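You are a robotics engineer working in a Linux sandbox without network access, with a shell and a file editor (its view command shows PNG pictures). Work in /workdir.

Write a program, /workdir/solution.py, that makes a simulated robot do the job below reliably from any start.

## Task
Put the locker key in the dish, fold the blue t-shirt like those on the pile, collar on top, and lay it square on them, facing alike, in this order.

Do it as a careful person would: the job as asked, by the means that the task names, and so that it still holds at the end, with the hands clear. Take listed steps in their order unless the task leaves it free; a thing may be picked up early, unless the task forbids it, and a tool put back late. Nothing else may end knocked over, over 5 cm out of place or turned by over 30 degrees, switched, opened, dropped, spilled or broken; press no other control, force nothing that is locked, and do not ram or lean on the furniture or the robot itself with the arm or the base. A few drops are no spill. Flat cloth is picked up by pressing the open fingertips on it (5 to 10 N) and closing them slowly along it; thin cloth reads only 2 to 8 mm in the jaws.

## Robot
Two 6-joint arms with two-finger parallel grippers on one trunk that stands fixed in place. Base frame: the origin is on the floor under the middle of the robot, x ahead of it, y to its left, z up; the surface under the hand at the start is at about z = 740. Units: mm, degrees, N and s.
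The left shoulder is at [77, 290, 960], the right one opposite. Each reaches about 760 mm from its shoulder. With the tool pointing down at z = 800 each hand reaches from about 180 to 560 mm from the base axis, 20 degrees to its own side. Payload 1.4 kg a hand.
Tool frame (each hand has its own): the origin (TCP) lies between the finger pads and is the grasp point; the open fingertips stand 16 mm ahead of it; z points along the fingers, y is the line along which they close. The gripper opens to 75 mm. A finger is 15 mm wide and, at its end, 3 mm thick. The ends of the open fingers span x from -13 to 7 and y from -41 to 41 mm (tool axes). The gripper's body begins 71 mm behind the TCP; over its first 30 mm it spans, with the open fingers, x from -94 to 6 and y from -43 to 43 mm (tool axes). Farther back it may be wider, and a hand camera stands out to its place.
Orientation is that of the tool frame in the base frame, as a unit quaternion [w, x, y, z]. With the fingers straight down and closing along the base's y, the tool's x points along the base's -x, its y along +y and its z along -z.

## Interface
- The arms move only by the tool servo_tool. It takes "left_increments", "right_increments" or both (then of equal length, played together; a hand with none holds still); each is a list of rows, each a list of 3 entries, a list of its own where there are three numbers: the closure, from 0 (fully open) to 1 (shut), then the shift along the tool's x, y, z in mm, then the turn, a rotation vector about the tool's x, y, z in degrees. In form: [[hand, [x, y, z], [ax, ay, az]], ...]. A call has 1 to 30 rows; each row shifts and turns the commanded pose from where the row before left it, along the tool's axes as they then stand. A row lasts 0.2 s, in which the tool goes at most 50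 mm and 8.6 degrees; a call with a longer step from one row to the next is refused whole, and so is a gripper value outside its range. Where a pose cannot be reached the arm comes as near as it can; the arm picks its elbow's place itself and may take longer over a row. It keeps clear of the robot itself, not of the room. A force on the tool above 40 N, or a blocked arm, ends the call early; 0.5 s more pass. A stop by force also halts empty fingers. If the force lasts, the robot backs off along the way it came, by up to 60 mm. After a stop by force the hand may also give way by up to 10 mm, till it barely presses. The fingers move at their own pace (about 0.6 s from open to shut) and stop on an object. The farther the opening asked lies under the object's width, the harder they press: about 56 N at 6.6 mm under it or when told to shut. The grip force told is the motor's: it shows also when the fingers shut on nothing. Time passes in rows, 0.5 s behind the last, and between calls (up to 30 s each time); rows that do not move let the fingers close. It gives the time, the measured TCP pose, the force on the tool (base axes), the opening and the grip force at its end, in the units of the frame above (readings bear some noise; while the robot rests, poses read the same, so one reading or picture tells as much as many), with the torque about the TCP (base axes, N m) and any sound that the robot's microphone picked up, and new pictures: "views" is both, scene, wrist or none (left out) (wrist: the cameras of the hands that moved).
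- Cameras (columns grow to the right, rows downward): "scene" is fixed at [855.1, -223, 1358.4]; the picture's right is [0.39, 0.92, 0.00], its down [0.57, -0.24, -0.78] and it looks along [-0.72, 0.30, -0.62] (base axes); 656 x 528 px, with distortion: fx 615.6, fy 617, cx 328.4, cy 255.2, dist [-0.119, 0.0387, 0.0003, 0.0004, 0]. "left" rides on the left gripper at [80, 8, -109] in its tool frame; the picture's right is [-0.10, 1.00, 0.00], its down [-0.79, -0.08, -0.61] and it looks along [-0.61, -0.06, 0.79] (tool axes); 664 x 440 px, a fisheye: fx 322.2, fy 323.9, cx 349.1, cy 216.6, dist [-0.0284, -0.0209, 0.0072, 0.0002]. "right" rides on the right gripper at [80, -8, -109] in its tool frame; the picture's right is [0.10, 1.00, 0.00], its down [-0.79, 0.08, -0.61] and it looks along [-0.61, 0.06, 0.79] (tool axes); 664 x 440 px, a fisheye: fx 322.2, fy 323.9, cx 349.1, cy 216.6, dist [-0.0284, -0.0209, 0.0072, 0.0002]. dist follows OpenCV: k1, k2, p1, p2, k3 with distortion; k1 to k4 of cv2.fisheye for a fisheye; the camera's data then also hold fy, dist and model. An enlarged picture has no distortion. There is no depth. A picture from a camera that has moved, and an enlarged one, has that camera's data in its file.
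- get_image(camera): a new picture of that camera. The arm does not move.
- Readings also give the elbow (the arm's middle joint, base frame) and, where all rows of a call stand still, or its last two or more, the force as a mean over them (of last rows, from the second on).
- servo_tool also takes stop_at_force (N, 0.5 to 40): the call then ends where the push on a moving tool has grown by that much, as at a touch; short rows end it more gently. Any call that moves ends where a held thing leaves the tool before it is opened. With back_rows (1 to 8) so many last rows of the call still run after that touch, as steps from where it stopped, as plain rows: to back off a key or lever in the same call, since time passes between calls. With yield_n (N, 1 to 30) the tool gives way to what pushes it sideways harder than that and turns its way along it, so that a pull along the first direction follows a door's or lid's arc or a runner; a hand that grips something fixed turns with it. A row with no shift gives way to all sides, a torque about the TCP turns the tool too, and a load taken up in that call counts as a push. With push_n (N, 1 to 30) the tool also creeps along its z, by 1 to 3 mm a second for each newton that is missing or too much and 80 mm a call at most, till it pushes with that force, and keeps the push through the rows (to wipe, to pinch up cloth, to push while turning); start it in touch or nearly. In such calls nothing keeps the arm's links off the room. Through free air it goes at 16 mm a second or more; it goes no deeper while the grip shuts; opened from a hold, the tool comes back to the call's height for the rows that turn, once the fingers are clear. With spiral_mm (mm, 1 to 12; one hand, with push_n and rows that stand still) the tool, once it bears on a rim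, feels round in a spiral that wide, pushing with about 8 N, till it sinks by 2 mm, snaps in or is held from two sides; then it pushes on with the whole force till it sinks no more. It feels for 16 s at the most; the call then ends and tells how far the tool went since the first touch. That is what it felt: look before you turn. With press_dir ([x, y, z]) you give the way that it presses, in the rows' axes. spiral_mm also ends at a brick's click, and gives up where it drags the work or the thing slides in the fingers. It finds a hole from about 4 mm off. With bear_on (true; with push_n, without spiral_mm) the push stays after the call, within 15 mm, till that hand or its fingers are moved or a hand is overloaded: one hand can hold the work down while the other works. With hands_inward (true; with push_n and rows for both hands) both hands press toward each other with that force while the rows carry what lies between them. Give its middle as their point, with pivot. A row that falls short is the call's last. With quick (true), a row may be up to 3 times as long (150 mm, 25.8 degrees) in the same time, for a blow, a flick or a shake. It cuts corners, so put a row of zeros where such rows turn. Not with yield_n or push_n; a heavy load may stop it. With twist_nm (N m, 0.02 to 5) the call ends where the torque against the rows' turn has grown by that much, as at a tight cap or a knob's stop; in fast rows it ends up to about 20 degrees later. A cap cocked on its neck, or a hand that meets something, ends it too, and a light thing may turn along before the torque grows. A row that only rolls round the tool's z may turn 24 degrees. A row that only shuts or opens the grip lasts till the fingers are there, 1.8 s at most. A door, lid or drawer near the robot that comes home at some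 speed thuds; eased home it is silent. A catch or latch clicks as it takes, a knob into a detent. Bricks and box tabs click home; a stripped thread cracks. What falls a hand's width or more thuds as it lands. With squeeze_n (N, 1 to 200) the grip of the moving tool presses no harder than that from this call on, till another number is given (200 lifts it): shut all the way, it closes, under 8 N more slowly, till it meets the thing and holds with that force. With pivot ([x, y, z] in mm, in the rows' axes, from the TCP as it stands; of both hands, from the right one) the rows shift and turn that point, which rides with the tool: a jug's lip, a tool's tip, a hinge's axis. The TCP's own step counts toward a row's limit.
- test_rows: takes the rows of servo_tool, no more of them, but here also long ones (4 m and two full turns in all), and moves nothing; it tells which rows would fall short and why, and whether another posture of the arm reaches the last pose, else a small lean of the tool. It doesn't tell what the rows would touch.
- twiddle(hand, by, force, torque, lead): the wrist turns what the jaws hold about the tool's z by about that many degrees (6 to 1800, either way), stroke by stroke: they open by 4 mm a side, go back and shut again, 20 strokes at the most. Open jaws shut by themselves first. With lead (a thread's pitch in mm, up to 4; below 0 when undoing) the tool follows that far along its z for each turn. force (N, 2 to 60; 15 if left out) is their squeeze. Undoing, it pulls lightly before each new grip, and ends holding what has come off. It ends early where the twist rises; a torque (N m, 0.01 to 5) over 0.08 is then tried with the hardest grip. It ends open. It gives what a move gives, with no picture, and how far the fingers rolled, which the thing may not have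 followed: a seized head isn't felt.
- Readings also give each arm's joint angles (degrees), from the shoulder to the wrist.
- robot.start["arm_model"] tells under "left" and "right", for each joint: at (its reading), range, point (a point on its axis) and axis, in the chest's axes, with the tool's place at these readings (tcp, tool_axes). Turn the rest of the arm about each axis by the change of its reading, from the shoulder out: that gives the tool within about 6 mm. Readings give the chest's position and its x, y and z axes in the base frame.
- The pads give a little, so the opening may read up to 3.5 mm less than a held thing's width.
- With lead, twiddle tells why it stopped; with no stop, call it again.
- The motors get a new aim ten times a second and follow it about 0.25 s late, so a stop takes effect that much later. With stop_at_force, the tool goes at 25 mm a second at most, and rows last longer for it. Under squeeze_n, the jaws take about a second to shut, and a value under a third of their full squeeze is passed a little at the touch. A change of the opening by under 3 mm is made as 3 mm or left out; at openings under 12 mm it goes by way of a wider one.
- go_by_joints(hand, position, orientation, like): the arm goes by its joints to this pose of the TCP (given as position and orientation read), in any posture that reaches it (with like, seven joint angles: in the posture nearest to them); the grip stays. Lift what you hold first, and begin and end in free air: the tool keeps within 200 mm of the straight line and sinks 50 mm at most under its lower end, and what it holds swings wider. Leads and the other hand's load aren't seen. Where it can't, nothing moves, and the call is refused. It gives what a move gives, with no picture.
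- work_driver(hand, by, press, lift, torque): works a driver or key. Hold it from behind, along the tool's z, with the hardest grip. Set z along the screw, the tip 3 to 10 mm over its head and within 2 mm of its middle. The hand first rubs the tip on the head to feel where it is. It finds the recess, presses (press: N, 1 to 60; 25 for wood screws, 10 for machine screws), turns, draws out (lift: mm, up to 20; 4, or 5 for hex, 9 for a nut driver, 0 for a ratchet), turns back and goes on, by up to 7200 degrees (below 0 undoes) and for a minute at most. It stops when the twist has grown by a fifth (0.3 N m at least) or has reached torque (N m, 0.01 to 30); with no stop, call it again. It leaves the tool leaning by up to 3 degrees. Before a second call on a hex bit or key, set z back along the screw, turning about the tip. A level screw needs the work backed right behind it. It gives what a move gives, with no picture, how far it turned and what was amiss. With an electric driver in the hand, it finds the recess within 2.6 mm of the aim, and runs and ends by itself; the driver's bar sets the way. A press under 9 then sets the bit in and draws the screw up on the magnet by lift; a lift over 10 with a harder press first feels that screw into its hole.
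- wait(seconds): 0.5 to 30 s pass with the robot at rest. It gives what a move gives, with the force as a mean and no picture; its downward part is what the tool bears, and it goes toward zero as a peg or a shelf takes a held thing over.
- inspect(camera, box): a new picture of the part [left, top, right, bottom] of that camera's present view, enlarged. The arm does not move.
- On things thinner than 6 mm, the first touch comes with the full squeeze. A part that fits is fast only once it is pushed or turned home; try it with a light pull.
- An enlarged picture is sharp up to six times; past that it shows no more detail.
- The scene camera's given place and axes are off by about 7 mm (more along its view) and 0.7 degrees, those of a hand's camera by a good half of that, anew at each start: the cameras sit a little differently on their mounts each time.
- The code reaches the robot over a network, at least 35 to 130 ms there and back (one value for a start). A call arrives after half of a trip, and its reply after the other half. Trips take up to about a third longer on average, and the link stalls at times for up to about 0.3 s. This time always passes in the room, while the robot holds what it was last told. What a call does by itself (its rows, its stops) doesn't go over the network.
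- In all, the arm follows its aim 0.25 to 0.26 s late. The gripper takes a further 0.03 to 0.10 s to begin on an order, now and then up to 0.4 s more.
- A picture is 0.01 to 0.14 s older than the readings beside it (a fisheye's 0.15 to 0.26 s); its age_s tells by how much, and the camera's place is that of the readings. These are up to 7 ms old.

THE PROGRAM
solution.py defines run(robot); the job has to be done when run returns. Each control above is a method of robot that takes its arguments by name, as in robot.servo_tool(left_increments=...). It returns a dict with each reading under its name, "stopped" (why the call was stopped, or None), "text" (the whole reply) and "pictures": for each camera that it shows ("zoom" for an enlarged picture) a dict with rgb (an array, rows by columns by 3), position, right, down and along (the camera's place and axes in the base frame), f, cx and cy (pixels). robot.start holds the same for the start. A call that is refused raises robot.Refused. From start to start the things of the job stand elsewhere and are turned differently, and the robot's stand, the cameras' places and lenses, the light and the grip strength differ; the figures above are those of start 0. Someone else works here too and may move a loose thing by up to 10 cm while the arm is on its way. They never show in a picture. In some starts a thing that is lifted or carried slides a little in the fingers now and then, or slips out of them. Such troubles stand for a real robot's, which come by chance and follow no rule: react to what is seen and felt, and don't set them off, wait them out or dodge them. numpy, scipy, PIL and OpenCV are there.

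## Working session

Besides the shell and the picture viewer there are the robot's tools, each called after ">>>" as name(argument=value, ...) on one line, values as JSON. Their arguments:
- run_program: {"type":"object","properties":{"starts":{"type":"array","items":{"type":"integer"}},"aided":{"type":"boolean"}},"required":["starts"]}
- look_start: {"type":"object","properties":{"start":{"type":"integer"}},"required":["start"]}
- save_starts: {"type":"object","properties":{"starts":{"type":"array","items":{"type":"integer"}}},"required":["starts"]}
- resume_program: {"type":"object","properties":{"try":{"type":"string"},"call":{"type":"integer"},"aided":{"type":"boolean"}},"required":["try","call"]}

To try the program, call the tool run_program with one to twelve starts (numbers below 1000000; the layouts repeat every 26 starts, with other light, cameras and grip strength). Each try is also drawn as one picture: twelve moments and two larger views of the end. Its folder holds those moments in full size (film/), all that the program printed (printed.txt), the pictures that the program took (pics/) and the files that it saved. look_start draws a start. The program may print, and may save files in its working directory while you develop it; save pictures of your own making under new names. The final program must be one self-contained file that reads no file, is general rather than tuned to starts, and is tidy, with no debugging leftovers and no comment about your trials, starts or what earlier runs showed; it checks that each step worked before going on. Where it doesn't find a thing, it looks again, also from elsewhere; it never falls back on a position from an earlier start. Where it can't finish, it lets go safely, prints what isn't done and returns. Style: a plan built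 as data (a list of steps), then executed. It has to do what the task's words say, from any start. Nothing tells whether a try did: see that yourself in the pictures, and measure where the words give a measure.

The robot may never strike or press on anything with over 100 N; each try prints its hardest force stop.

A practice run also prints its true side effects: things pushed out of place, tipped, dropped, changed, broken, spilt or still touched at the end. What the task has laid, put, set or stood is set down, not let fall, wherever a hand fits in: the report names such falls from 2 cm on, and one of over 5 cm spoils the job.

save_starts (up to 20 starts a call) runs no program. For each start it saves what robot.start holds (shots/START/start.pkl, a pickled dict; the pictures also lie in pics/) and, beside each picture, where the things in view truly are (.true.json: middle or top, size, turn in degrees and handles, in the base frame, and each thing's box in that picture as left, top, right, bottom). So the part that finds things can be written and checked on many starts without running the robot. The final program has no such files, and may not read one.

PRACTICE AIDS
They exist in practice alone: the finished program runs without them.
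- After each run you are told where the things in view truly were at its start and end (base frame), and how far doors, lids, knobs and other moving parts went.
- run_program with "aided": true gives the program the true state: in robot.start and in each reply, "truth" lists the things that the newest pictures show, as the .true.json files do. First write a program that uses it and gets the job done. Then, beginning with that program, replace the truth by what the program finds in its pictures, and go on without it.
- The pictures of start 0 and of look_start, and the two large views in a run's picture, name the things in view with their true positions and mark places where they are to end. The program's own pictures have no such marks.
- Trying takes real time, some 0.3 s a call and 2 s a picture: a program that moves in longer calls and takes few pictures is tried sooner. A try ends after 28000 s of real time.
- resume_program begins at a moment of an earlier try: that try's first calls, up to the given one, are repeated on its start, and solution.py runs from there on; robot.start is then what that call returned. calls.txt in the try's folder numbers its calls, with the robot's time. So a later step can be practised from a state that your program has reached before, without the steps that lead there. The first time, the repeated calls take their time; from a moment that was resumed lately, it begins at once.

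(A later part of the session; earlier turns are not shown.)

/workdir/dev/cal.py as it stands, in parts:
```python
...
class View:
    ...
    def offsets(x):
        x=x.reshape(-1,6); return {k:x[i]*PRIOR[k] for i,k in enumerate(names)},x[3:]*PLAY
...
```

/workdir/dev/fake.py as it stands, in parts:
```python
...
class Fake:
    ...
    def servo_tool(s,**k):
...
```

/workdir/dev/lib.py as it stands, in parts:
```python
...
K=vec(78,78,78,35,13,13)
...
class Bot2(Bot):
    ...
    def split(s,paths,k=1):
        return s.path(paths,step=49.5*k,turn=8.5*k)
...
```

View /workdir/view/s.png

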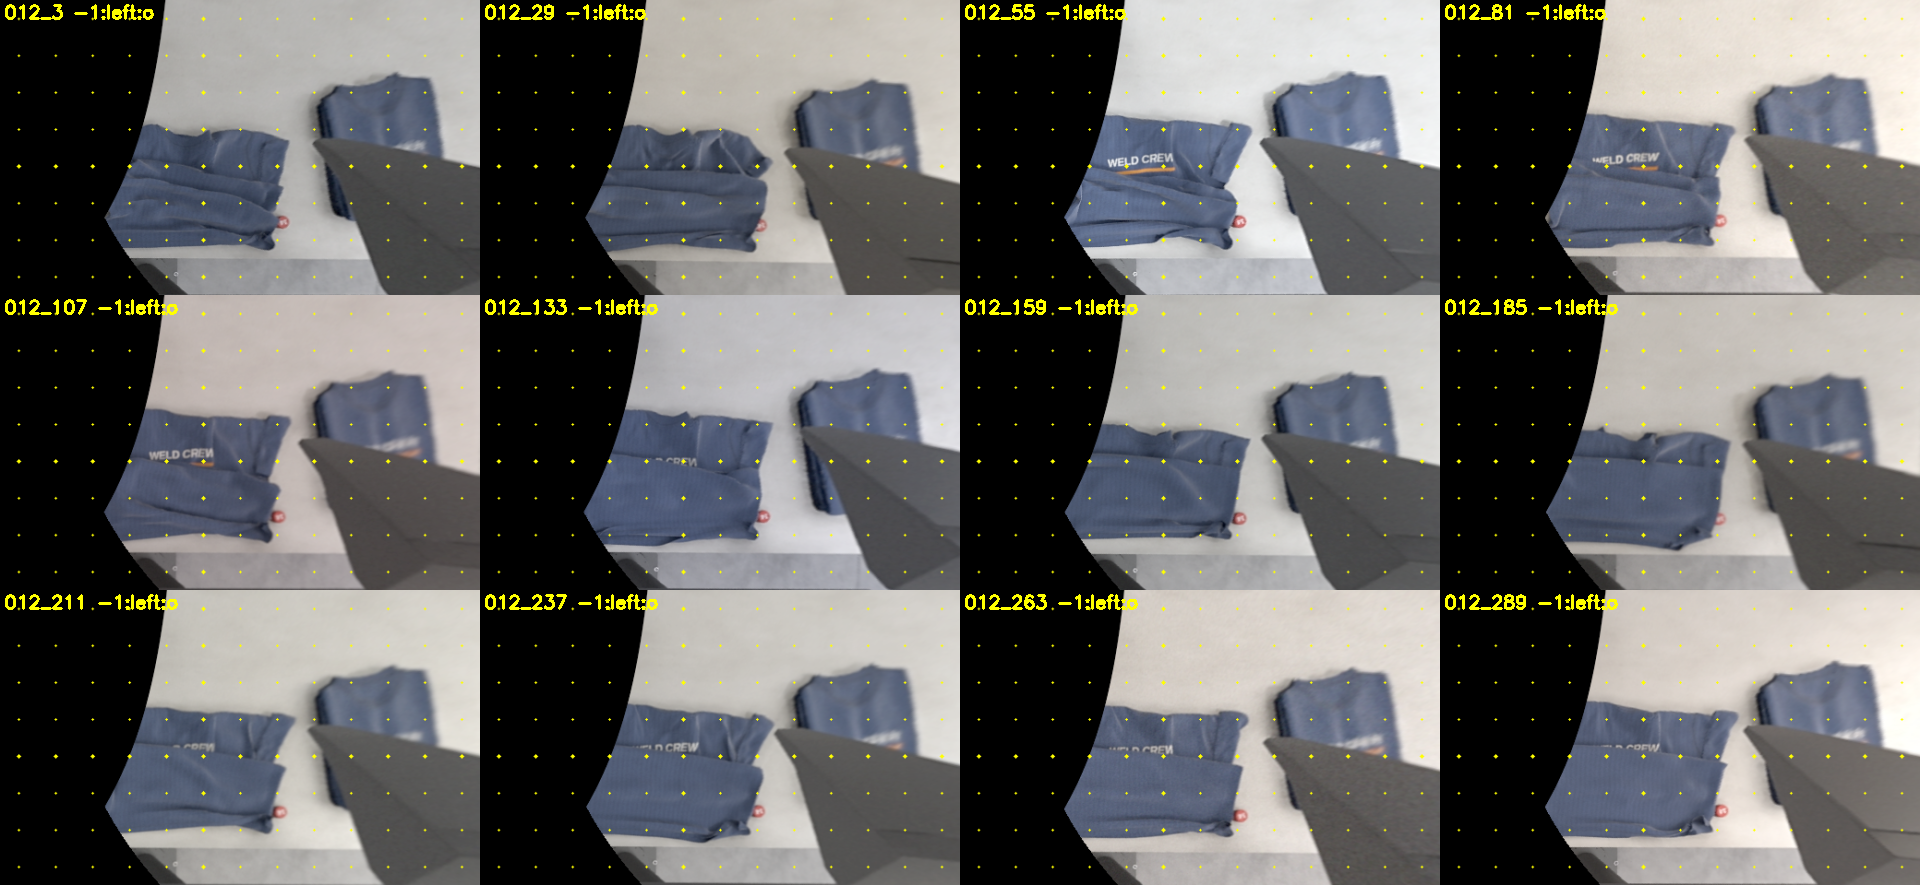

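```bash
cd /workdir && python3 - <<'E'
import pickle,cv2,numpy as np
l=pickle.load(open('runs/012_start55/log.pkl','rb'))
a=[l[-1]['pictures']['left']['rgb'],l[-1]['pictures']['right']['rgb'],l[0]['pictures']['right']['rgb']]
b=[cv2.resize(pickle.load(open(f'shots/{i}/start.pkl','rb'))['pictures']['left']['rgb'],(332,220),interpolation=cv2.INTER_AREA) for i in range(0,24,2)]
cv2.imwrite('view/s.png',np.vstack([np.hstack(a),np.hstack(b[:6]),np.hstack(b[6:])])[...,::-1])
import json,glob
for i in range(26):
    T={}
    for f in glob.glob(f'shots/{i}/pics/*.true.json'):
        for t in json.load(open(f))['things']:
            if 'centre' in t: T[t['name']]=t
    print(i,[(k[:9],[int(v) for v in t['centre'][:2]],t.get('yaw')) for k,t in T.items() if k!='blue t-shirt'],T['blue t-shirt']['own_corners'][1][:2])
E
```

```text
0 [('locker ke', [303, -184], 86.0), ('dish', [340, 257], -86.0)] [287.0, 176.0]
1 [('locker ke', [396, -120], 91.0), ('folded bl', [574, -445], -94.0), ('dish', [476, 432], -119.0)] [387.0, 276.0]
2 [('locker ke', [317, -45], 85.0), ('dish', [401, 455], -107.0), ('folded bl', [493, -374], -90.0)] [287.0, 326.0]
3 [('locker ke', [339, -194], 101.0), ('dish', [479, 390], -88.0)] [287.0, 276.0]
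4 [('locker ke', [389, -299], 89.0), ('dish', [459, 266], -112.0), ('folded bl', [564, -535], -87.0)] [337.0, 176.0]
5 [('locker ke', [374, -308], 45.0), ('dish', [470, 252], -90.0), ('folded bl', [555, -529], -92.0)] [337.0, 176.0]
6 [('locker ke', [361, -160], 70.0), ('dish', [474, 393], -54.0), ('folded bl', [640, -413], -87.0)] [337.0, 276.0]
7 [('locker ke', [302, -99], 104.0), ('dish', [357, 350], -92.0), ('folded bl', [491, -405], -86.0)] [287.0, 276.0]
8 [('locker ke', [373, -114], 94.0), ('dish', [476, 399], -116.0)] [337.0, 276.0]
9 [('locker ke', [435, -188], 86.0), ('dish', [456, 374], -128.0)] [387.0, 276.0]
10 [('locker ke', [404, -329], 101.0), ('dish', [443, 231], -91.0)] [337.0, 126.0]
11 [('locker ke', [320, -144], 106.0), ('dish', [393, 340], -109.0)] [287.0, 226.0]
12 [('locker ke', [392, -179], 34.0), ('dish', [454, 433], -121.0)] [337.0, 276.0]
13 [('locker ke', [300, -273], 57.0), ('dish', [384, 335], -73.0)] [287.0, 226.0]
14 [('locker ke', [284, -292], 101.0), ('dish', [279, 343], -88.0), ('folded bl', [509, -550], -104.0)] [237.0, 176.0]
15 [('locker ke', [269, -183], 41.0), ('dish', [319, 377], -122.0)] [237.0, 276.0]
16 [('locker ke', [367, -302], 67.0), ('dish', [380, 266], -117.0), ('folded bl', [494, -545], -91.0)] [287.0, 176.0]
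17 [('locker ke', [405, -176], 88.0), ('dish', [511, 437], -70.0)] [337.0, 276.0]
18 [('locker ke', [302, -183], 50.0), ('dish', [321, 424], -95.0), ('folded bl', [573, -401], -92.0)] [287.0, 276.0]
19 [('locker ke', [304, -68], 62.0), ('dish', [342, 449], -121.0)] [287.0, 326.0]
20 [('locker ke', [343, -171], 64.0), ('dish', [427, 377], -120.0)] [337.0, 276.0]
21 [('locker ke', [289, -116], 91.0), ('dish', [354, 405], -62.0)] [237.0, 276.0]
22 [('locker ke', [291, -192], 66.0), ('dish', [380, 447], -77.0), ('folded bl', [488, -428], -97.0)] [287.0, 276.0]
23 [('locker ke', [374, -274], 87.0), ('dish', [371, 250], -88.0)] [337.0, 176.0]
24 [('locker ke', [328, -306], 100.0), ('dish', [479, 326], -75.0), ('folded bl', [558, -530], -85.0)] [287.0, 176.0]
25 [('locker ke', [364, -252], 86.0), ('dish', [462, 310], -61.0), ('folded bl', [523, -555], -93.0)] [337.0, 176.0]
```

View /workdir/view/s.png

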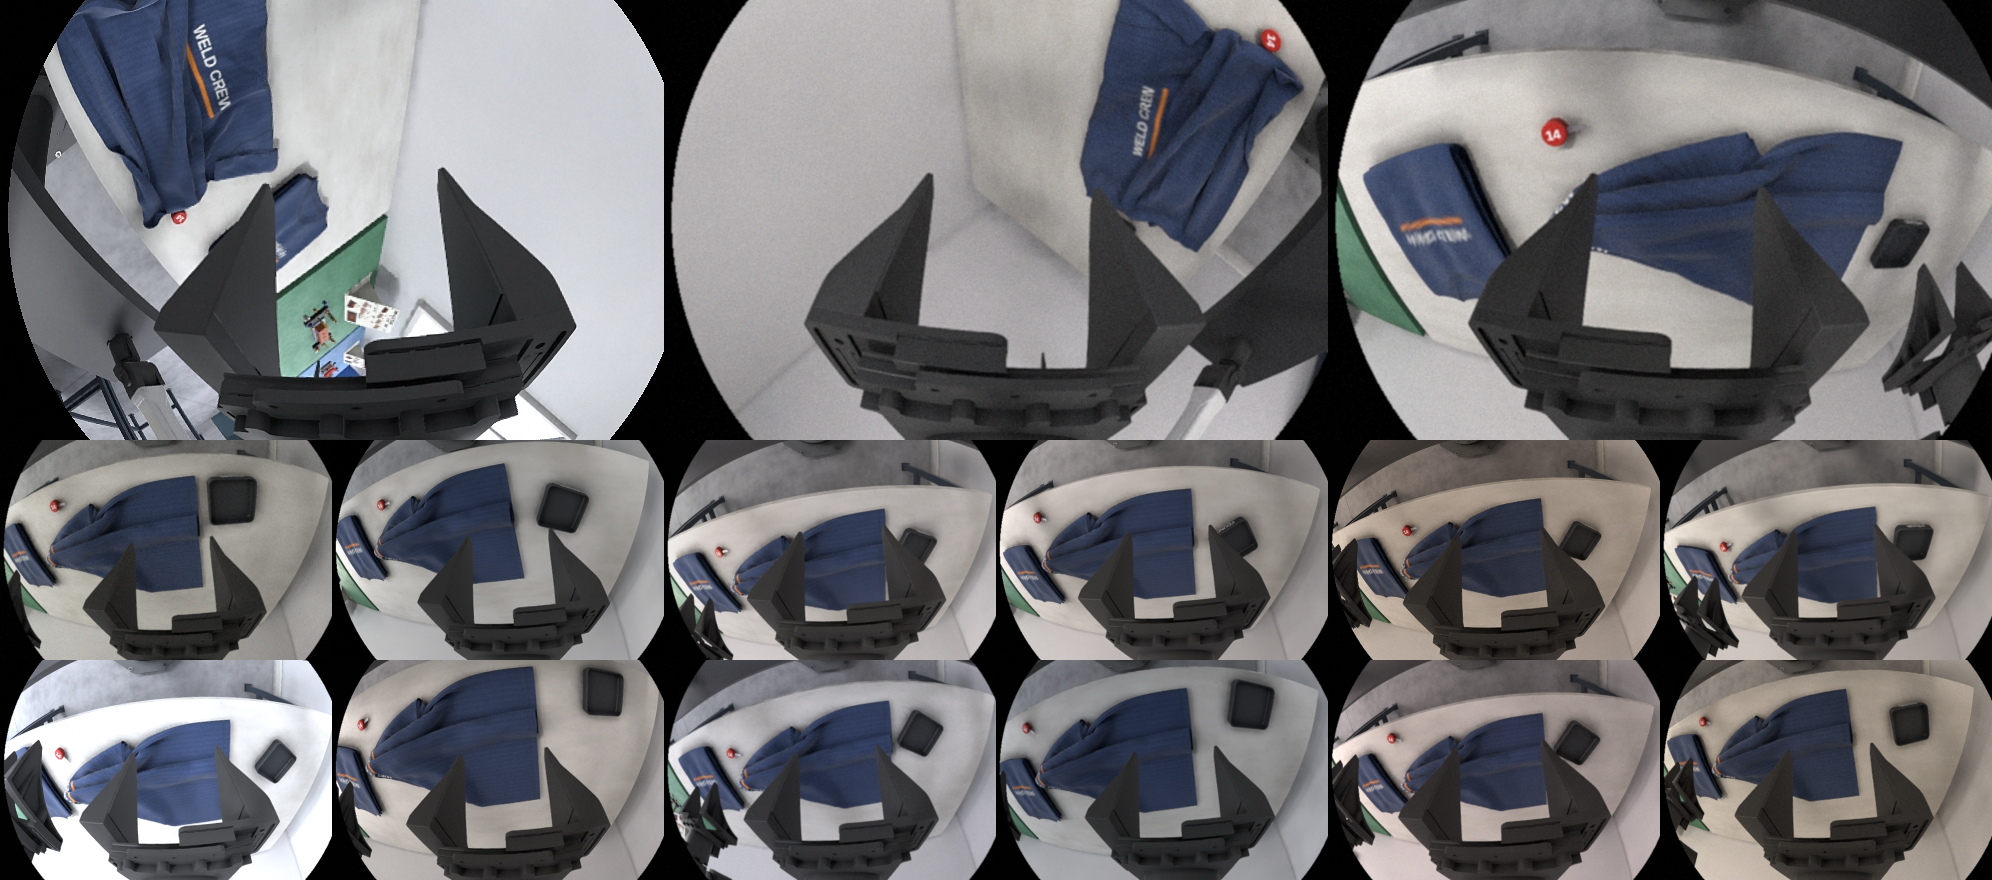

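```bash
cd /workdir && cat > dev/base.py <<'E'
import itertools
from collections import namedtuple

import cv2
import numpy as np
from scipy.spatial.transform import Rotation as Rot

HANDS = ('left', 'right')
SIDE = {'left': 1, 'right': -1}
TABLE = 740.
X, Y, Z = np.eye(3)
DOWN = np.diag([-1., 1, -1])


# ---------------------------------------------------------------- geometry
def vec(*a):
    return np.array(a, float)


def norm(v):
    return np.linalg.norm(v)


def unit(v):
    return np.asarray(v, float) / (norm(v) + 1e-12)


def toward(deg):
    return vec(np.cos(np.radians(deg)), np.sin(np.radians(deg)), 0)


def heading(v):
    return np.degrees(np.arctan2(v[1], v[0]))


def wrap(deg, period=360.):
    return (deg + period / 2) % period - period / 2


def level(p, height=0.):
    """The point that lies so high over the table below p."""
    return vec(p[0], p[1], TABLE + height)


def rot(axis, deg):
    return Rot.from_rotvec(unit(axis) * np.radians(deg)).as_matrix()


def turn_between(R0, R1):
    return np.degrees(Rot.from_matrix(R0.T @ R1).as_rotvec())


def slerp(R0, R1, t):
    return R0 @ Rot.from_rotvec(np.radians(turn_between(R0, R1)) * t).as_matrix()


# ---------------------------------------------------------------- the arms' kinematics
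LOW, HIGH = vec(-148, -88, 2, -88, 2, -118), vec(173, 118, 175, 88, 178, 118)
STIFFNESS = vec(78, 78, 78, 35, 13, 13)      # N m per radian
TIP = 12.                                    # cloth is held this far ahead of the TCP


def inverse(hand, p, R):
    """Joint angles for (arrays of) tool poses, and how far they are from the arm's limits."""
    def dot(a, b):
        return (a * b).sum(-1)
    s, x, z = SIDE[hand], R[..., 0], R[..., 2]
    w = p - 166.3 * z - 44 * x - vec(60, 300 * s, 960)
    az = np.arctan2(w[..., 1], w[..., 0])
    e = np.stack([np.cos(az), np.sin(az), 0 * az], -1)
    n = np.cross(Z, e)
    u = z - dot(z, n)[..., None] * n
    u = u / (np.linalg.norm(u, axis=-1, keepdims=True) + 1e-9)
    w = w - 74 * u
    r, up, upper, fore = dot(w, e) - 20, w[..., 2], 264., 252.24
    d = np.clip(np.hypot(r, up), 30, upper + fore - 1e-6)
    a = np.arctan2(up, r) + np.arccos((upper ** 2 + d * d - fore ** 2) / (2 * upper * d))
    b = np.degrees(a - np.arccos(np.clip((d * d - upper ** 2 - fore ** 2) / (2 * upper * fore), -1, 1))) - 13.76
    x0 = np.cross(n, u)
    q = np.stack([-s * np.degrees(az), 90 - np.degrees(a), np.degrees(a) - b,
                  wrap(b - np.degrees(np.arctan2(u[..., 2], dot(u, e)))),
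                  90 + s * np.degrees(np.arcsin(np.clip(dot(z, n), -1, 1))),
                  -s * np.degrees(np.arctan2(dot(x, np.cross(z, x0)), dot(x, x0)))], -1)
    return q, np.minimum(np.minimum(q - LOW, HIGH - q).min(-1), (upper + fore - np.hypot(r, up)) / 2)


def forward(hand, q):
    """The tool's place and axes, and a point and the axis of each joint."""
    s = SIDE[hand]
    points = [(60, 920), (80, 960), (80, 1224), (325, 1284), (325, 1210), (325, 1174)]
    R, t, axes = np.eye(3), np.zeros(3), []
    for (x, z), axis, deg in zip(points, (-s * Z, Y, Y, Y, s * X, s * Z), q - vec(0, 0, 90, 90, 90, 0)):
        p, step = vec(x, 300 * s, z), rot(axis, deg)
        axes.append((R @ p + t, R @ axis))
        R, t = R @ step, t + R @ (p - step @ p)
    return R @ vec(281, 300 * s, 1043.7) + t, R @ DOWN, axes


def jacobian(hand, q, at):
    return np.array([np.r_[np.cross(axis, at - p) / 1000, axis] for p, axis in forward(hand, q)[2]]).T


def bearing(hand, p):
    """The heading of a point as seen from the arm's base."""
    return heading(p - vec(60, 300 * SIDE[hand], 0))


def tool_pose(tip, roll, lean):
    """The hand is turned by roll about the vertical; then its fingers lean the way of, and by, lean."""
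    R = Rot.from_rotvec(np.radians(np.cross(lean, Z))).as_matrix() @ rot(Z, roll) @ DOWN
    return tip - TIP * R[..., 2], R


def reaching(hand, tip, roll, lean, way=None, spare=5.):
    """The lean nearest to the wanted one, along the given heading, at which the arm gets there."""
    more = np.arange(-40, 136, 2.)
    leans = lean + more[:, None] * toward(bearing(hand, tip) if way is None else way)
    room = inverse(hand, *tool_pose(tip, roll, leans))[1]
    good = room >= min(spare, room.max() - .3)
    return leans[good][np.argmin(abs(more[good]))]


def can_reach(hand, tip, roll, lean, spare=1.):
    return inverse(hand, *tool_pose(tip, roll, lean))[1] >= spare


def pressing(hand, p, R, force):
    """The command that makes the soft arm, stopped at this pose, press down with that force."""
    q = inverse(hand, p, R)[0]
    return forward(hand, q - np.degrees(force * jacobian(hand, q, p + 16 * R[:, 2])[2] / STIFFNESS))[:2]


# ---------------------------------------------------------------- moving
Way = namedtuple('Way', 'tip roll grip lean step', defaults=(None, None, np.zeros(3), 48.))


class Trouble(Exception):
    """A step did not come out as it should."""


class Arms:
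    """Moves the fingertips through way points; keeps the commanded poses and the last readings."""

    def __init__(self, robot):
        self.robot, self.now = robot, robot.start
        self.command = {h: self.pose(h) for h in HANDS}
        self.way = {h: Way(p + TIP * R[:, 2], 0., 0.) for h, (p, R) in self.command.items()}
        self.log = [robot.start]  # DEV

    def pose(self, hand):
        return np.array(self.now[hand + '_position']), \
            Rot.from_quat(np.roll(self.now[hand + '_orientation'], -1)).as_matrix()

    def gap(self, hand):
        return self.now[hand + '_finger_gap']

    def play(self, paths, **options):
        """Plays lists of (place, axes, closure), one entry a row; long steps are cut up."""
        rows = {h: [] for h in paths}
        last = {h: (*self.command[h], self.way[h].grip) for h in paths}
        for goals in zip(*paths.values()):
            goals = dict(zip(paths, goals))
            n = int(max(max(norm(g[0] - last[h][0]) / 49.5, norm(turn_between(last[h][1], g[1])) / 8.5)
                        for h, g in goals.items())) + 1
            for h, (p, R, grip) in goals.items():
                p0, R0, _ = last[h]
                rows[h] += [(p0 + (p - p0) * k / n, slerp(R0, R, k / n), grip) for k in range(1, n + 1)]
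            last = goals
        total = len(next(iter(rows.values())))
        for first in range(0, total, 30):
            call = dict(options, views=options.get('views', 'none') if first + 30 >= total else 'none')
            for h in rows:
                call[h + '_increments'] = []
                for p, R, grip in rows[h][first:first + 30]:
                    p0, R0 = self.command[h]
                    if inverse(h, p, R)[1] < 0: dbg('UNREACH', h, p, inverse(h, p, R))  # DEV
                    call[h + '_increments'].append([float(np.clip(grip, 0, 1)), (R0.T @ (p - p0)).tolist(),
                                                    turn_between(R0, R).tolist()])
                    self.command[h] = (p, R)
            self.now = self.robot.servo_tool(**call)
            note(self)  # DEV
            if self.now['stopped']:
                raise Trouble('the arm stopped: %s' % self.now['stopped'])

    def move(self, left=None, right=None, rest=0, **options):
        """Both hands go through their way points in step; then they stand for some rows."""
        ways = {h: w if isinstance(w, list) else [w] for h, w in (('left', left), ('right', right)) if w}
        paths, here = {h: [] for h in ways}, {h: self.way[h] for h in ways}
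        for i in range(max(map(len, ways.values()))):
            goal, n = {}, 1
            for h in ways:
                w, a = ways[h][min(i, len(ways[h]) - 1)], here[h]
                roll = a.roll if w.roll is None else w.roll
                goal[h] = b = Way(w.tip, roll, a.grip if w.grip is None else w.grip,
                                  reaching(h, w.tip, roll, w.lean))
                swing = norm(turn_between(tool_pose(a.tip, a.roll, a.lean)[1], tool_pose(b.tip, b.roll, b.lean)[1]))
                n = max(n, int(np.ceil(max(norm(b.tip - a.tip) / w.step, swing / 8))))
            for h in ways:
                for t in np.arange(1, n + 1) / n:
                    tip, roll, grip, lean = (a + (b - a) * t for a, b in zip(here[h][:4], goal[h][:4]))
                    if not can_reach(h, tip, roll, lean, 3):
                        lean = reaching(h, tip, roll, lean, spare=3.5)
                    paths[h].append((*tool_pose(tip, roll, lean), grip))
            here = goal
        self.play({h: p + p[-1:] * rest for h, p in paths.items()}, **options)
        self.way.update(here)

    def pinch(self, left=None, right=None, force=6., **options):
        """Presses the open fingertips on the cloth at these way points and shuts them slowly."""
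        ways, paths = {h: w for h, w in (('left', left), ('right', right)) if w}, {}
        for h, w in ways.items():
            (p0, R0), grip = self.command[h], self.way[h].grip
            p, R = tool_pose(w.tip + 4 * Z, w.roll, w.lean)
            q, S = pressing(h, p, R, force)
            paths[h] = [(p0 + (p + 12 * Z - p0) * t, slerp(R0, R, t), grip) for t in (1 / 3, 2 / 3, 1)] \
                + [(p + (q - p) * t, slerp(R, S, t), grip) for t in (0, .5, 1)] \
                + [(q + 1.2 * Z * (k % 2 == 0), S, min(1, grip + (1 - grip) * k / 5)) for k in range(7)]
        self.play(paths, **options)
        self.way.update({h: w._replace(grip=1.) for h, w in ways.items()})


def upright(hand, spot, roll, grip=None):
    """A way point at which both fingertips stand level, with as little lean as the reach allows."""
    side = roll if abs(wrap(bearing(hand, spot) - roll)) < 90 else roll + 180
    return Way(spot, roll, grip, reaching(hand, spot, roll, np.zeros(3), side))


def raised(way, height, **changes):
    return way._replace(tip=way.tip + height * Z, **changes)
E
cat > dev/dbg.py <<'E'

# DEVBLOCK
import pickle, os, time
np.set_printoptions(precision=1,suppress=True,linewidth=160)
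T0=[time.time()]
def dbg(*a):
    with open('dbg.txt','a') as f: print(*a,file=f)
def note(s):
    r=s.now; r['cmd']=dict(s.command); s.log.append(r)
    out=f"#{len(s.log)-1} t={r['t']} ({time.time()-T0[0]:.0f}s) {''.join(k[0] for k in r.get('pictures',{}))}"; T0[0]=time.time()
    for h in HANDS:
        p,R=s.pose(h)
        out+=f" | {h[0]} {p.round().astype(int)} e{(p-s.command[h][0]).round().astype(int)} F{np.round(r[h+'_contact_force']).astype(int)} g{r[h+'_finger_gap']}"
    dbg(out, r['stopped'] or '', [l for l in r['text'].split('\n') if not l.startswith(('t:','left_','right_','chest','left joints','right joints'))] or '')
def save(s): pickle.dump(s.log,open('log.pkl','wb'))
def variant(): return int(os.getcwd().split('start')[-1].split('_')[0])//26
def truth(s,name='blue t-shirt'):
    for r in s.log[::-1]:
        for t in r.get('truth',[]):
            if t['name']==name and 'centre' in t: return t
# ENDDEV
E
cat > dev/search.py <<'E'
exec(open('/workdir/dev/base.py').read()); exec(open('/workdir/dev/dbg.py').read())
st=pickle.load(open('/workdir/shots/3/start.pkl','rb'))
FINGERS=np.array([[250,160],[284,160],[292,315],[420,315],[414,156],[450,156],[590,320],[530,440],[170,440],[120,320]])
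free=np.ones((440,664),'u1'); cv2.fillPoly(free,[FINGERS],0)
def vis(h,p,R,P):
    s=SIDE[h]; C=p+R@vec(80,8*s,-109); A=R@np.array([[-.1*s,1,0],[-.79,-.08*s,-.61],[-.61,-.06*s,.79]]).T
    d=(P-C)@A; r=np.hypot(d[:,0],d[:,1]); th=np.arctan2(r,d[:,2]); k=th*(1-.0284*th**2-.0209*th**4+.0072*th**6)/r*323
    u=d[:,0]*k+349; v=d[:,1]*k+217; ok=(th<1.05)&(u>8)&(u<655)&(v>10)&(v<430)
    ok[ok]=free[v[ok].astype(int),u[ok].astype(int)]>0
    D=np.linalg.norm(P-C,axis=1); return ok,(C[2]-740)/D,C
def grid(b): return np.array([(x,y,745) for x in np.linspace(b[0],b[1],12) for y in np.linspace(b[2],b[3],14)])
def search(h,b,rolls=(-118,118),n=6000,ymax=None):
    P=grid(b); rs=np.random.RandomState(0); best=[]
    def score(x):
        tip=x[:3]; lean=vec(x[4],x[5],0); p,R=tool_pose(tip,x[3],lean)
        if inverse(h,p,R)[1]<4 or x[1]*SIDE[h]<(ymax or 60) or not rolls[0]<=x[3]<=rolls[1]: return -1,0,0
        ok,c,C=vis(h,p,R,P); return (ok*(.5+.5*c)).mean(),ok.mean(),C
    lo=vec(150,-600,1000,rolls[0],-20,-60); hi=vec(650,600,1450,rolls[1],90,60)
    c=sorted(((score(x)[0],tuple(x)) for x in lo+(hi-lo)*rs.rand(n,6)),reverse=True)[:3]
    for s,x in c:
        x=np.array(x)
        for i in range(1200):
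            y=x+rs.randn(6)*vec(15,15,15,4,3,3)*rs.rand(); t=score(y)[0]
            if t>s: s,x=t,y
        print(h,b,x.round(),np.round(score(x)[:2],2),score(x)[2])
if __name__=='__main__':
    search('left',(250,680,-330,380))
    search('right',(250,680,-330,380))
    search('right',(280,830,-720,-230))
E
python3 dev/search.py
```

```text
left (250, 680, -330, 380) [ 268.   97. 1109.   -3.    8.  -27.] [0.8 0.9] [ 174.4  160.1 1199.6]
left (250, 680, -330, 380) [ 308.  429. 1244.  -55.   53.    1.] [0.8 1. ] [ 186.4  498.2 1284.5]
left (250, 680, -330, 380) [ 350.  469. 1209.  -44.   45.    3.] [0.8 1. ] [ 226.8  525.8 1261.5]
right (250, 680, -330, 380) [ 350. -459. 1178.   41.   42.    0.] [0.8 1. ] [ 227.6 -518.2 1230.2]
right (250, 680, -330, 380) [ 189.  -68. 1140.    5.   17.   25.] [0.8 1. ] [  79.4 -126.8 1215.6]
right (250, 680, -330, 380) [ 263. -202. 1187. -107.   41.   40.] [0.8 0.9] [ 182.6 -216.  1307.2]
right (280, 830, -720, -230) [ 362. -281. 1345.  -94.   63.   -3.] [0.9 1. ] [ 255.9 -195.  1394.9]
right (280, 830, -720, -230) [ 345. -221. 1319.  -88.   61.   -4.] [0.9 1. ] [ 236.8 -134.6 1362.3]
right (280, 830, -720, -230) [ 278. -235. 1284.  -66.   57.    8.] [0.9 1. ] [ 151.1 -176.4 1323.9]
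```

```bash
cd /workdir && cat > dev/see.py <<'E'


# ---------------------------------------------------------------- pictures
FINGERS = np.array([[250, 160], [284, 160], [292, 315], [420, 315], [414, 156], [450, 156],
                    [590, 320], [530, 440], [170, 440], [120, 320]])


class View:
    """A hand camera's picture, placed by the arm's joint angles and their offsets."""

    def __init__(self, reply, hand, offsets=np.zeros(6)):
        self.hand, self.camera = hand, reply['pictures'][hand]
        c = self.camera
        self.rgb, self.read_at = c['rgb'], np.array(c['position'], float)
        self.read_axes = np.c_[c['right'], c['down'], c['along']]
        self.lens = np.array([[c['f'], 0, c['cx']], [0, c['fy'], c['cy']], [0, 0, 1.]]), np.array(c['dist'], float)
        self.joints = np.delete(np.array(reply[hand + '_joint angles'], float), 2)
        self.jacobian = jacobian(hand, self.joints, self.read_at)
        self.free = np.ones(self.rgb.shape[:2], 'u1')
        cv2.fillPoly(self.free, [FINGERS], 0)
        shut = int(1.15 * (75 - reply[hand + '_finger_gap']))
        if shut > 3:
            cv2.rectangle(self.free, (250, 156), (292 + shut, 440), 0, -1)
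            cv2.rectangle(self.free, (414 - shut, 156), (450, 440), 0, -1)
        self.place(offsets)

    def place(self, offsets):
        d = self.jacobian @ np.radians(offsets)
        self.at, self.axes = self.read_at + 1000 * d[:3], Rot.from_rotvec(d[3:]).as_matrix() @ self.read_axes

    def pixels(self, points):
        (K, k), d = self.lens, (points - self.at) @ self.axes
        r = np.hypot(d[..., 0], d[..., 1]) + 1e-9
        a = np.arctan2(r, d[..., 2])
        s = a * np.polyval(np.r_[k[::-1], 1], a * a) / r
        return np.where(a < 1.05, K[0, 0] * d[..., 0] * s + K[0, 2], -9).astype('f4'), \
            (K[1, 1] * d[..., 1] * s + K[1, 2]).astype('f4')

    def rays(self, pixels):
        n = cv2.fisheye.undistortPoints(np.asarray(pixels, float).reshape(-1, 1, 2), *self.lens)[:, 0]
        n = np.c_[n, np.ones(len(n))]
        return n / np.linalg.norm(n, axis=1, keepdims=True)

    def ground(self, pixels, z=TABLE):
        d = self.rays(pixels) @ self.axes.T
        return self.at + d * ((z - self.at[2]) / d[:, 2])[:, None]

    def sample(self, image, points):
        return cv2.remap(image, *self.pixels(np.atleast_3d(points.T).T if points.ndim < 3 else points), cv2.INTER_LINEAR)

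    def colours(self):
        """The picture's colours as fractions of the table's."""
        rgb = cv2.GaussianBlur(self.rgb, (0, 0), .8).astype('f4') + 2
        grey = rgb.mean(2)
        return rgb / np.median(rgb[(grey > .85 * np.percentile(grey[self.free > 0], 93)) & (self.free > 0)], 0)

    def cloth(self):
        c = self.colours()
        return ((c[..., 2] > 1.25 * c[..., 0]) & (c.mean(2) < .7)).astype('f4')
E
cat > dev/t.py <<'E'
for f in ('base','see','dbg'): exec(open(f'/workdir/dev/{f}.py').read())
ims=[]
for i in (0,2,5,8,12,15,18,20,25):
    st=pickle.load(open(f'/workdir/shots/{i}/start.pkl','rb')); w=View(st,'left'); c=w.colours()
    m=w.cloth()>0; im=w.rgb.copy(); im[m,1]=160; im[w.free==0]//=2; ims.append(im)
    r=c[...,2]/c[...,0]; print(i,np.percentile(r[m],[2,50,98]).round(2).tolist(),np.percentile(c.mean(2)[m],[2,50,98]).round(2).tolist(),np.percentile(r[380:400,300:400],[5,50,95]).round(2).tolist())
cv2.imwrite('/workdir/view/s.png',cv2.resize(np.vstack([np.hstack(ims[k:k+3]) for k in (0,3,6)])[...,::-1],None,fx=.6,fy=.6,interpolation=cv2.INTER_AREA))
E
python3 dev/t.py
```

```text
0 [1.33, 1.69, 1.99] [0.02, 0.36, 0.59] [0.92, 0.99, 1.06]
2 [1.35, 1.72, 2.04] [0.05, 0.34, 0.59] [1.0, 1.02, 1.04]
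5 [1.28, 1.63, 1.89] [0.05, 0.36, 0.58] [0.98, 1.01, 1.03]
8 [1.29, 1.67, 1.91] [0.02, 0.36, 0.55] [0.84, 1.0, 1.04]
12 [1.29, 1.69, 1.87] [0.01, 0.39, 0.57] [1.04, 1.05, 1.07]
15 [1.34, 1.73, 1.99] [0.02, 0.34, 0.49] [1.01, 1.04, 1.08]
18 [1.35, 1.74, 2.06] [0.02, 0.35, 0.53] [1.0, 1.03, 1.06]
20 [1.28, 1.64, 1.9] [0.01, 0.34, 0.56] [0.98, 1.01, 1.03]
25 [1.3, 1.61, 1.81] [0.01, 0.37, 0.59] [0.98, 1.01, 1.02]
```

View /workdir/view/s.png

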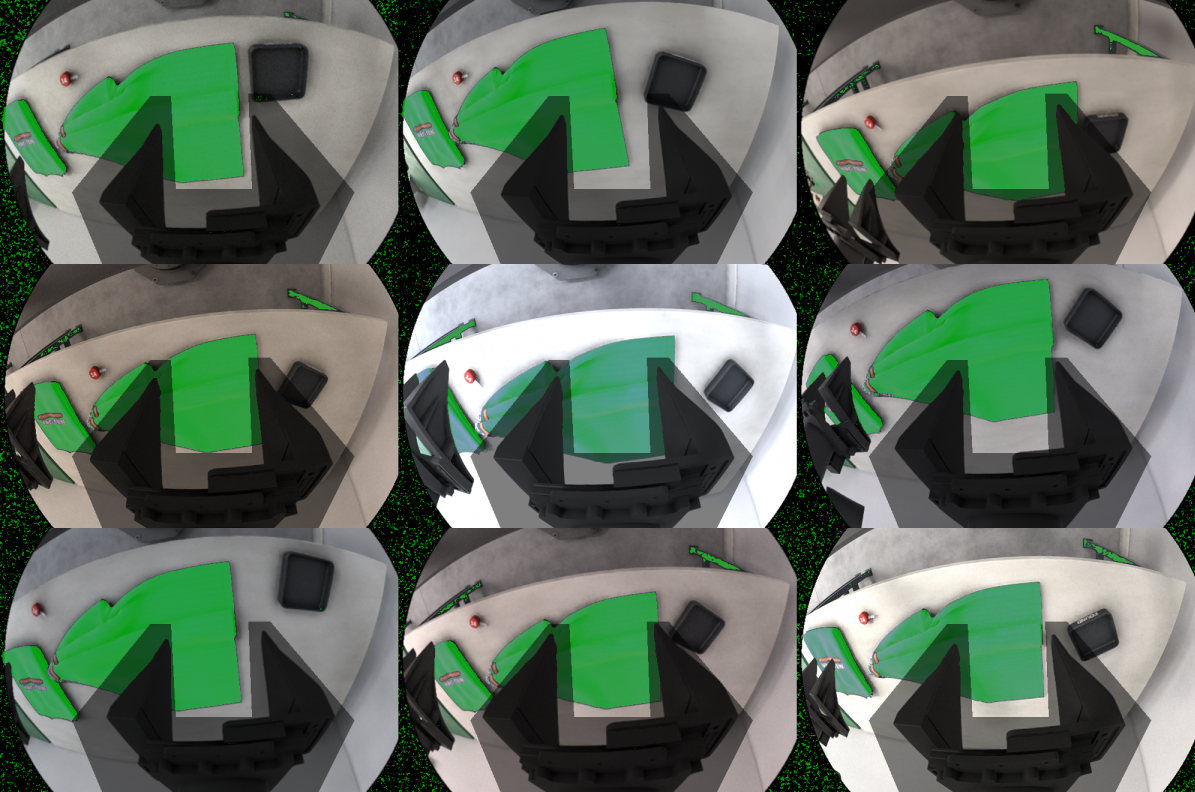

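```bash
cd /workdir && cat > dev/mk.sh <<'E'
#!/bin/bash
cd /workdir; cat dev/base.py dev/see.py dev/dbg.py "$@" > solution.py; python3 -m py_compile solution.py; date
E
python3 - <<'E'
s=open('/workdir/dev/see.py').read()
s=s.replace("return cv2.remap(image, *self.pixels(np.atleast_3d(points.T).T if points.ndim < 3 else points), cv2.INTER_LINEAR)","return cv2.remap(image, *self.pixels(points), cv2.INTER_LINEAR)")
open('/workdir/dev/see.py','w').write(s)
E
cat > dev/x.py <<'E'
def L(x,y): return vec(x,y,0)
POSES=[(Way(vec(308,429,1244),-55,0,L(53,1)),Way(vec(308,-429,1244),55,0,L(53,-1))),
       (Way(vec(230,140,1120),-3,0,L(12,-25)),Way(vec(345,-221,1319),-88,0,L(61,-4))),
       (Way(vec(345,221,1319),88,0,L(61,4)),Way(vec(230,-140,1120),3,0,L(12,25)))]
def look(a,k=0): a.move(*POSES[k],rest=2,views='both')
def edge(w,p,out,half=15,z=743):
    s=np.arange(-70,70,1.); t=np.arange(-half,half+1,5.)
    P=level(p,z-TABLE)+s[None,:,None]*out+t[:,None,None]*np.cross(Z,out)
    m=w.sample(w.cloth(),P).mean(0); c=np.cumsum(m-.5)
    return s[np.argmax(c)]
def clear_up(a):
    k=truth(a,'locker key'); d=truth(a,'dish')
    kp=level(k['centre'],5)-12*toward(k['yaw']); kw=upright('right',kp,k['yaw'],0)
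    n=wrap(d['yaw'],90); dw=upright('left',level(d['centre'],14)+51*toward(n+90),n,.55)
    a.move([raised(dw,200),raised(dw,70)],[raised(kw,200),raised(kw,70)],rest=1,views='wrist')
    a.move(dw._replace(step=25),kw._replace(step=25))
    a.move(dw._replace(grip=1),kw._replace(grip=1))
    k2=Way(vec(285,-520,747),k['yaw']-60); d2=Way(dw.tip+vec(-60,140,0),n)
    a.move([dw._replace(grip=1),d2._replace(step=30),d2],[raised(kw,70,grip=1),raised(k2,70),k2._replace(step=25)])
    a.move(d2._replace(grip=.6),k2._replace(grip=0))
    a.move(raised(d2,200),raised(k2,200))
def hem_grips(a):
    N=upright('right',vec(305,256,740),bearing('right',vec(305,256,0)),.4)
    a.move([Way(vec(250,560,1000),50,0)]*2,[Way(vec(330,-50,950),45,.4),raised(N,70)])
    a.pinch(right=N)
    a.move([Way(vec(250,560,1000),50),Way(vec(330,400,1000),20),Way(vec(440,290,900),-20,.4)],[raised(N,40,grip=1),Way(vec(300,50,800),55),Way(vec(310,-120,800),45)],views='scene')
    F=level(truth(a)['own_corners'][0]); d=unit(vec(310,-120,740)-F)
    P=upright('left',F+d*22+np.cross(Z,d)*22,heading(-d)-90,.4)
    a.move(raised(P,70),rest=1,views='wrist'); a.pinch(left=P)
def pair(cs,W,roll=0,lean=0):
    """(x,y,height,turn,step)"""
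    out=[[],[]]
    for x,y,h,t,st in cs:
        for o,s in zip(out,(1,-1)): o.append(Way(vec(x,y,745+h)+s*W/2*toward(t+90),roll+t,None,lean*toward(t),st))
    return out
def let_go(a,hands=HANDS,grip=.65,back=0):
    w={h:a.way[h] for h in hands}
    a.move(**{h:[raised(v,1.5,grip=grip),v._replace(grip=grip),raised(v,1.5,grip=grip),Way(v.tip+vec(-back,0,30),v.roll,grip,v.lean,15),Way(v.tip+vec(-back,0,130),v.roll,grip)] for h,v in w.items()})
E
cat > dev/e8.py <<'E'
def run(robot):
    a=Arms(robot); v=variant()
    try: job(a,v)
    finally: save(a)
def job(a,v):
    for k in (0,1,2): look(a,k)
    clear_up(a); hem_grips(a); yc=40
    land=[[(330,yc,560,0,48),(330,yc,705,0,40),(330,yc,706,0,40),(560,yc,690,0,48),(565,yc,630,0,48),(410,yc,470,0,48),(360,yc,390,0,40),(530,yc,260,0,40)],
          [(560,yc,560,0,48),(560,yc,690,0,40),(615,yc,660,0,30),(610,yc,620,0,40),(450,yc,540,0,40),(350,yc,390,0,40),(500,yc,250,0,40)]][v%2]
    a.move(*pair([(430,yc,250,0,48)]+land+[(345,-30,12,20,35)],460))
    let_go(a); look(a); T=truth(a); dbg(T)
    c=[level(p) for p in T['own_corners']]; u=unit(c[2]-c[3]); f=np.cross(Z,u)
    A=upright('left',c[3]+97*u,heading(f),.4)
    u2=unit(c[1]-c[0]); f2=np.cross(Z,u2); C=upright('right',c[0]+97*u2+15*f2,heading(f2),.4)
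    a.move([raised(A,250),raised(A,70)],[Way(vec(300,-150,1000),20),raised(C,70)],rest=1,views='wrist')
    eA=edge(View(a.now,'left'),A.tip,f); eC=edge(View(a.now,'right'),C.tip,-f2); dbg(eA,eC)
    A=upright('left',A.tip+f*(eA-14),A.roll); C=upright('right',C.tip-f2*(eC-14),C.roll); dbg(A,C)
    a.pinch(A,C)
    W=[605,630][v//2%2]; y=50
    l,r=pair([(320,y,540,0,45),(320,y,541,0,45)],W,90)
    a.move([raised(A,60,grip=1),Way(vec(520,230,1050),40)]+l,[raised(C,60,grip=1),Way(vec(300,-80,1050),50)]+r,rest=2,views='scene'); dbg(truth(a))
    path=[[(330,y,500,0,40),(580,y,265,0,35),(300,y,12,0,30)],
          [(330,y,480,0,40),(440,y,330,0,35),(590,y,270,0,35),(560,y,250,0,35),(400,y,170,0,30),(300,y,12,0,30)],
          [(330,y,500,0,40),(570,y,300,0,35),(570,y,220,0,35),(440,y,90,0,30),(300,y,12,0,30)]][v//4]
    l,r=pair(path,W,90); l[-1]=l[-1]._replace(lean=L(35,0)); r[-1]=r[-1]._replace(lean=L(35,0))
    a.move(l,r,views='scene'); let_go(a,back=12); look(a); dbg(truth(a)); look(a,1)
E
cat > dev/fake.py <<'E'
import sys,os,pickle,tempfile,numpy as np
from scipy.spatial.transform import Rotation as Rot
src=open('/workdir/solution.py').read()
class Fake:
    class Refused(Exception): pass
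    def __init__(s,n,ref):
        s.start=pickle.load(open(f'/workdir/shots/{n%26}/start.pkl','rb')); s.s=dict(s.start); s.ref=ref; s.n=0; s.s['truth']=ref[0].get('truth',[]) if ref else []; s.start['truth']=s.s['truth']
    def servo_tool(s,**k):
        r=dict(s.s); q=3 if k.get('quick') else 1
        for h in('left','right'):
            rows=k.get(h+'_increments')
            if not rows: continue
            assert len(rows)<=30
            p=np.array(r[h+'_position']); R=Rot.from_quat(np.roll(r[h+'_orientation'],-1))
            for g,d,a in rows:
                assert 0<=g<=1 and np.linalg.norm(d)<=50*q and np.linalg.norm(a)<=8.6*q,(g,d,a)
                p=p+R.apply(d); R=R*Rot.from_rotvec(np.radians(a))
            r[h+'_position']=p.tolist(); r[h+'_orientation']=np.roll(R.as_quat(),1).tolist(); r[h+'_finger_gap']=max(3,75*(1-g)); n=len(rows)
        r['t']=round(r['t']+.2*n+.6,1); r['stopped']=None; r['text']=f'rows {n}'; s.n+=1
        s.s=r; return dict(r)
if __name__=='__main__':
    ref=pickle.load(open(f'/workdir/runs/{sys.argv[1]}/log.pkl','rb'))
    for n in map(int,sys.argv[3:]):
        d=tempfile.mkdtemp()+f'/start{n}'; os.makedirs(d); os.chdir(d); g={}
        exec(src,g); exec(sys.argv[2],g); g['run'](Fake(n,ref)); print('==',n)
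        for l in open('dbg.txt'):
            if l[0]=='#':
                if n==int(sys.argv[3]): print(l.split('(')[0],l.split('|')[1].split(' e[')[0],l.split('|')[2].split(' e[')[0],l.split('[')[-1].strip())
            elif l[0]=='U': print(l.strip()[:200])
E
dev/mk.sh dev/x.py dev/e8.py; python3 dev/fake.py 012_start3 "
edge=lambda *a:10
t0=truth
def truth(s,name='blue t-shirt'):
    if name!='blue t-shirt': return t0(s,name)
    return {'own_corners':[(479,277,0)] if len(s.log)<17 else [(250,190,0),(400,-250,0),(590,-200,0),(590,270,0)]}
" 3 29 107 237
```

```text
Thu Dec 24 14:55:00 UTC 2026
== 3
#1 t=3.0   l [ 298  429 1251]  r [ 298 -429 1251] 'rows 12']
#2 t=7.6   l [ 227  146 1130]  r [ 335 -220 1325] 'rows 20']
#3 t=11.0   l [ 335  220 1325]  r [ 227 -146 1130] 'rows 14']
#4 t=15.0   l [477 441 836]  r [ 341 -206  827] 'rows 17']
#5 t=16.2   l [477 441 766]  r [ 341 -206  757] 'rows 3']
#6 t=17.0   l [477 441 766]  r [ 341 -206  757] 'rows 1']
#7 t=20.2   l [417 581 766]  r [ 285 -520  759] 'rows 13']
#8 t=21.0   l [417 581 766]  r [ 285 -520  759] 'rows 1']
#9 t=22.6   l [416 580 966]  r [ 285 -520  959] 'rows 5']
#10 t=26.8   l [ 250  559 1012]  r [302 250 820] 'rows 18']
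#11 t=30.0   l [ 250  559 1012]  r [294 231 720] 'rows 13']
#12 t=33.2   l [440 290 912]  r [ 310 -120  812] 'rows 13']
#13 t=34.6   l [491 248 822]  r [ 310 -120  812] 'rows 4']
#14 t=37.8   l [481 249 741]  r [ 310 -120  812] 'rows 13']
#15 t=44.4   l [ 509  271 1331]  r [ 509 -193 1331] 'rows 30']
#16 t=50.0   l [266 186 769]  r [ 424 -246  769] 'rows 25']
#17 t=52.2   l [266 186 899]  r [ 424 -246  899] 'rows 8']
#18 t=55.6   l [ 298  429 1251]  r [ 298 -429 1251] 'rows 14']
#19 t=59.8   l [586 173 821]  r [295 103 822] 'rows 18']
#20 t=63.0   l [568 177 731]  r [295  94 738] 'rows 13']
#21 t=68.0   l [ 310  350 1292]  r [ 310 -254 1292] 'rows 22']
#22 t=73.6   l [293 353 767]  r [ 293 -252  767] 'rows 25']
#23 t=76.4   l [288 353 899]  r [ 288 -252  899] 'rows 11']
#24 t=81.2   l [ 298  429 1251]  r [ 298 -429 1251] 'rows 21']
#25 t=85.8   l [ 227  146 1130]  r [ 335 -220 1325] 'rows 20']
== 29
== 107
== 237
```

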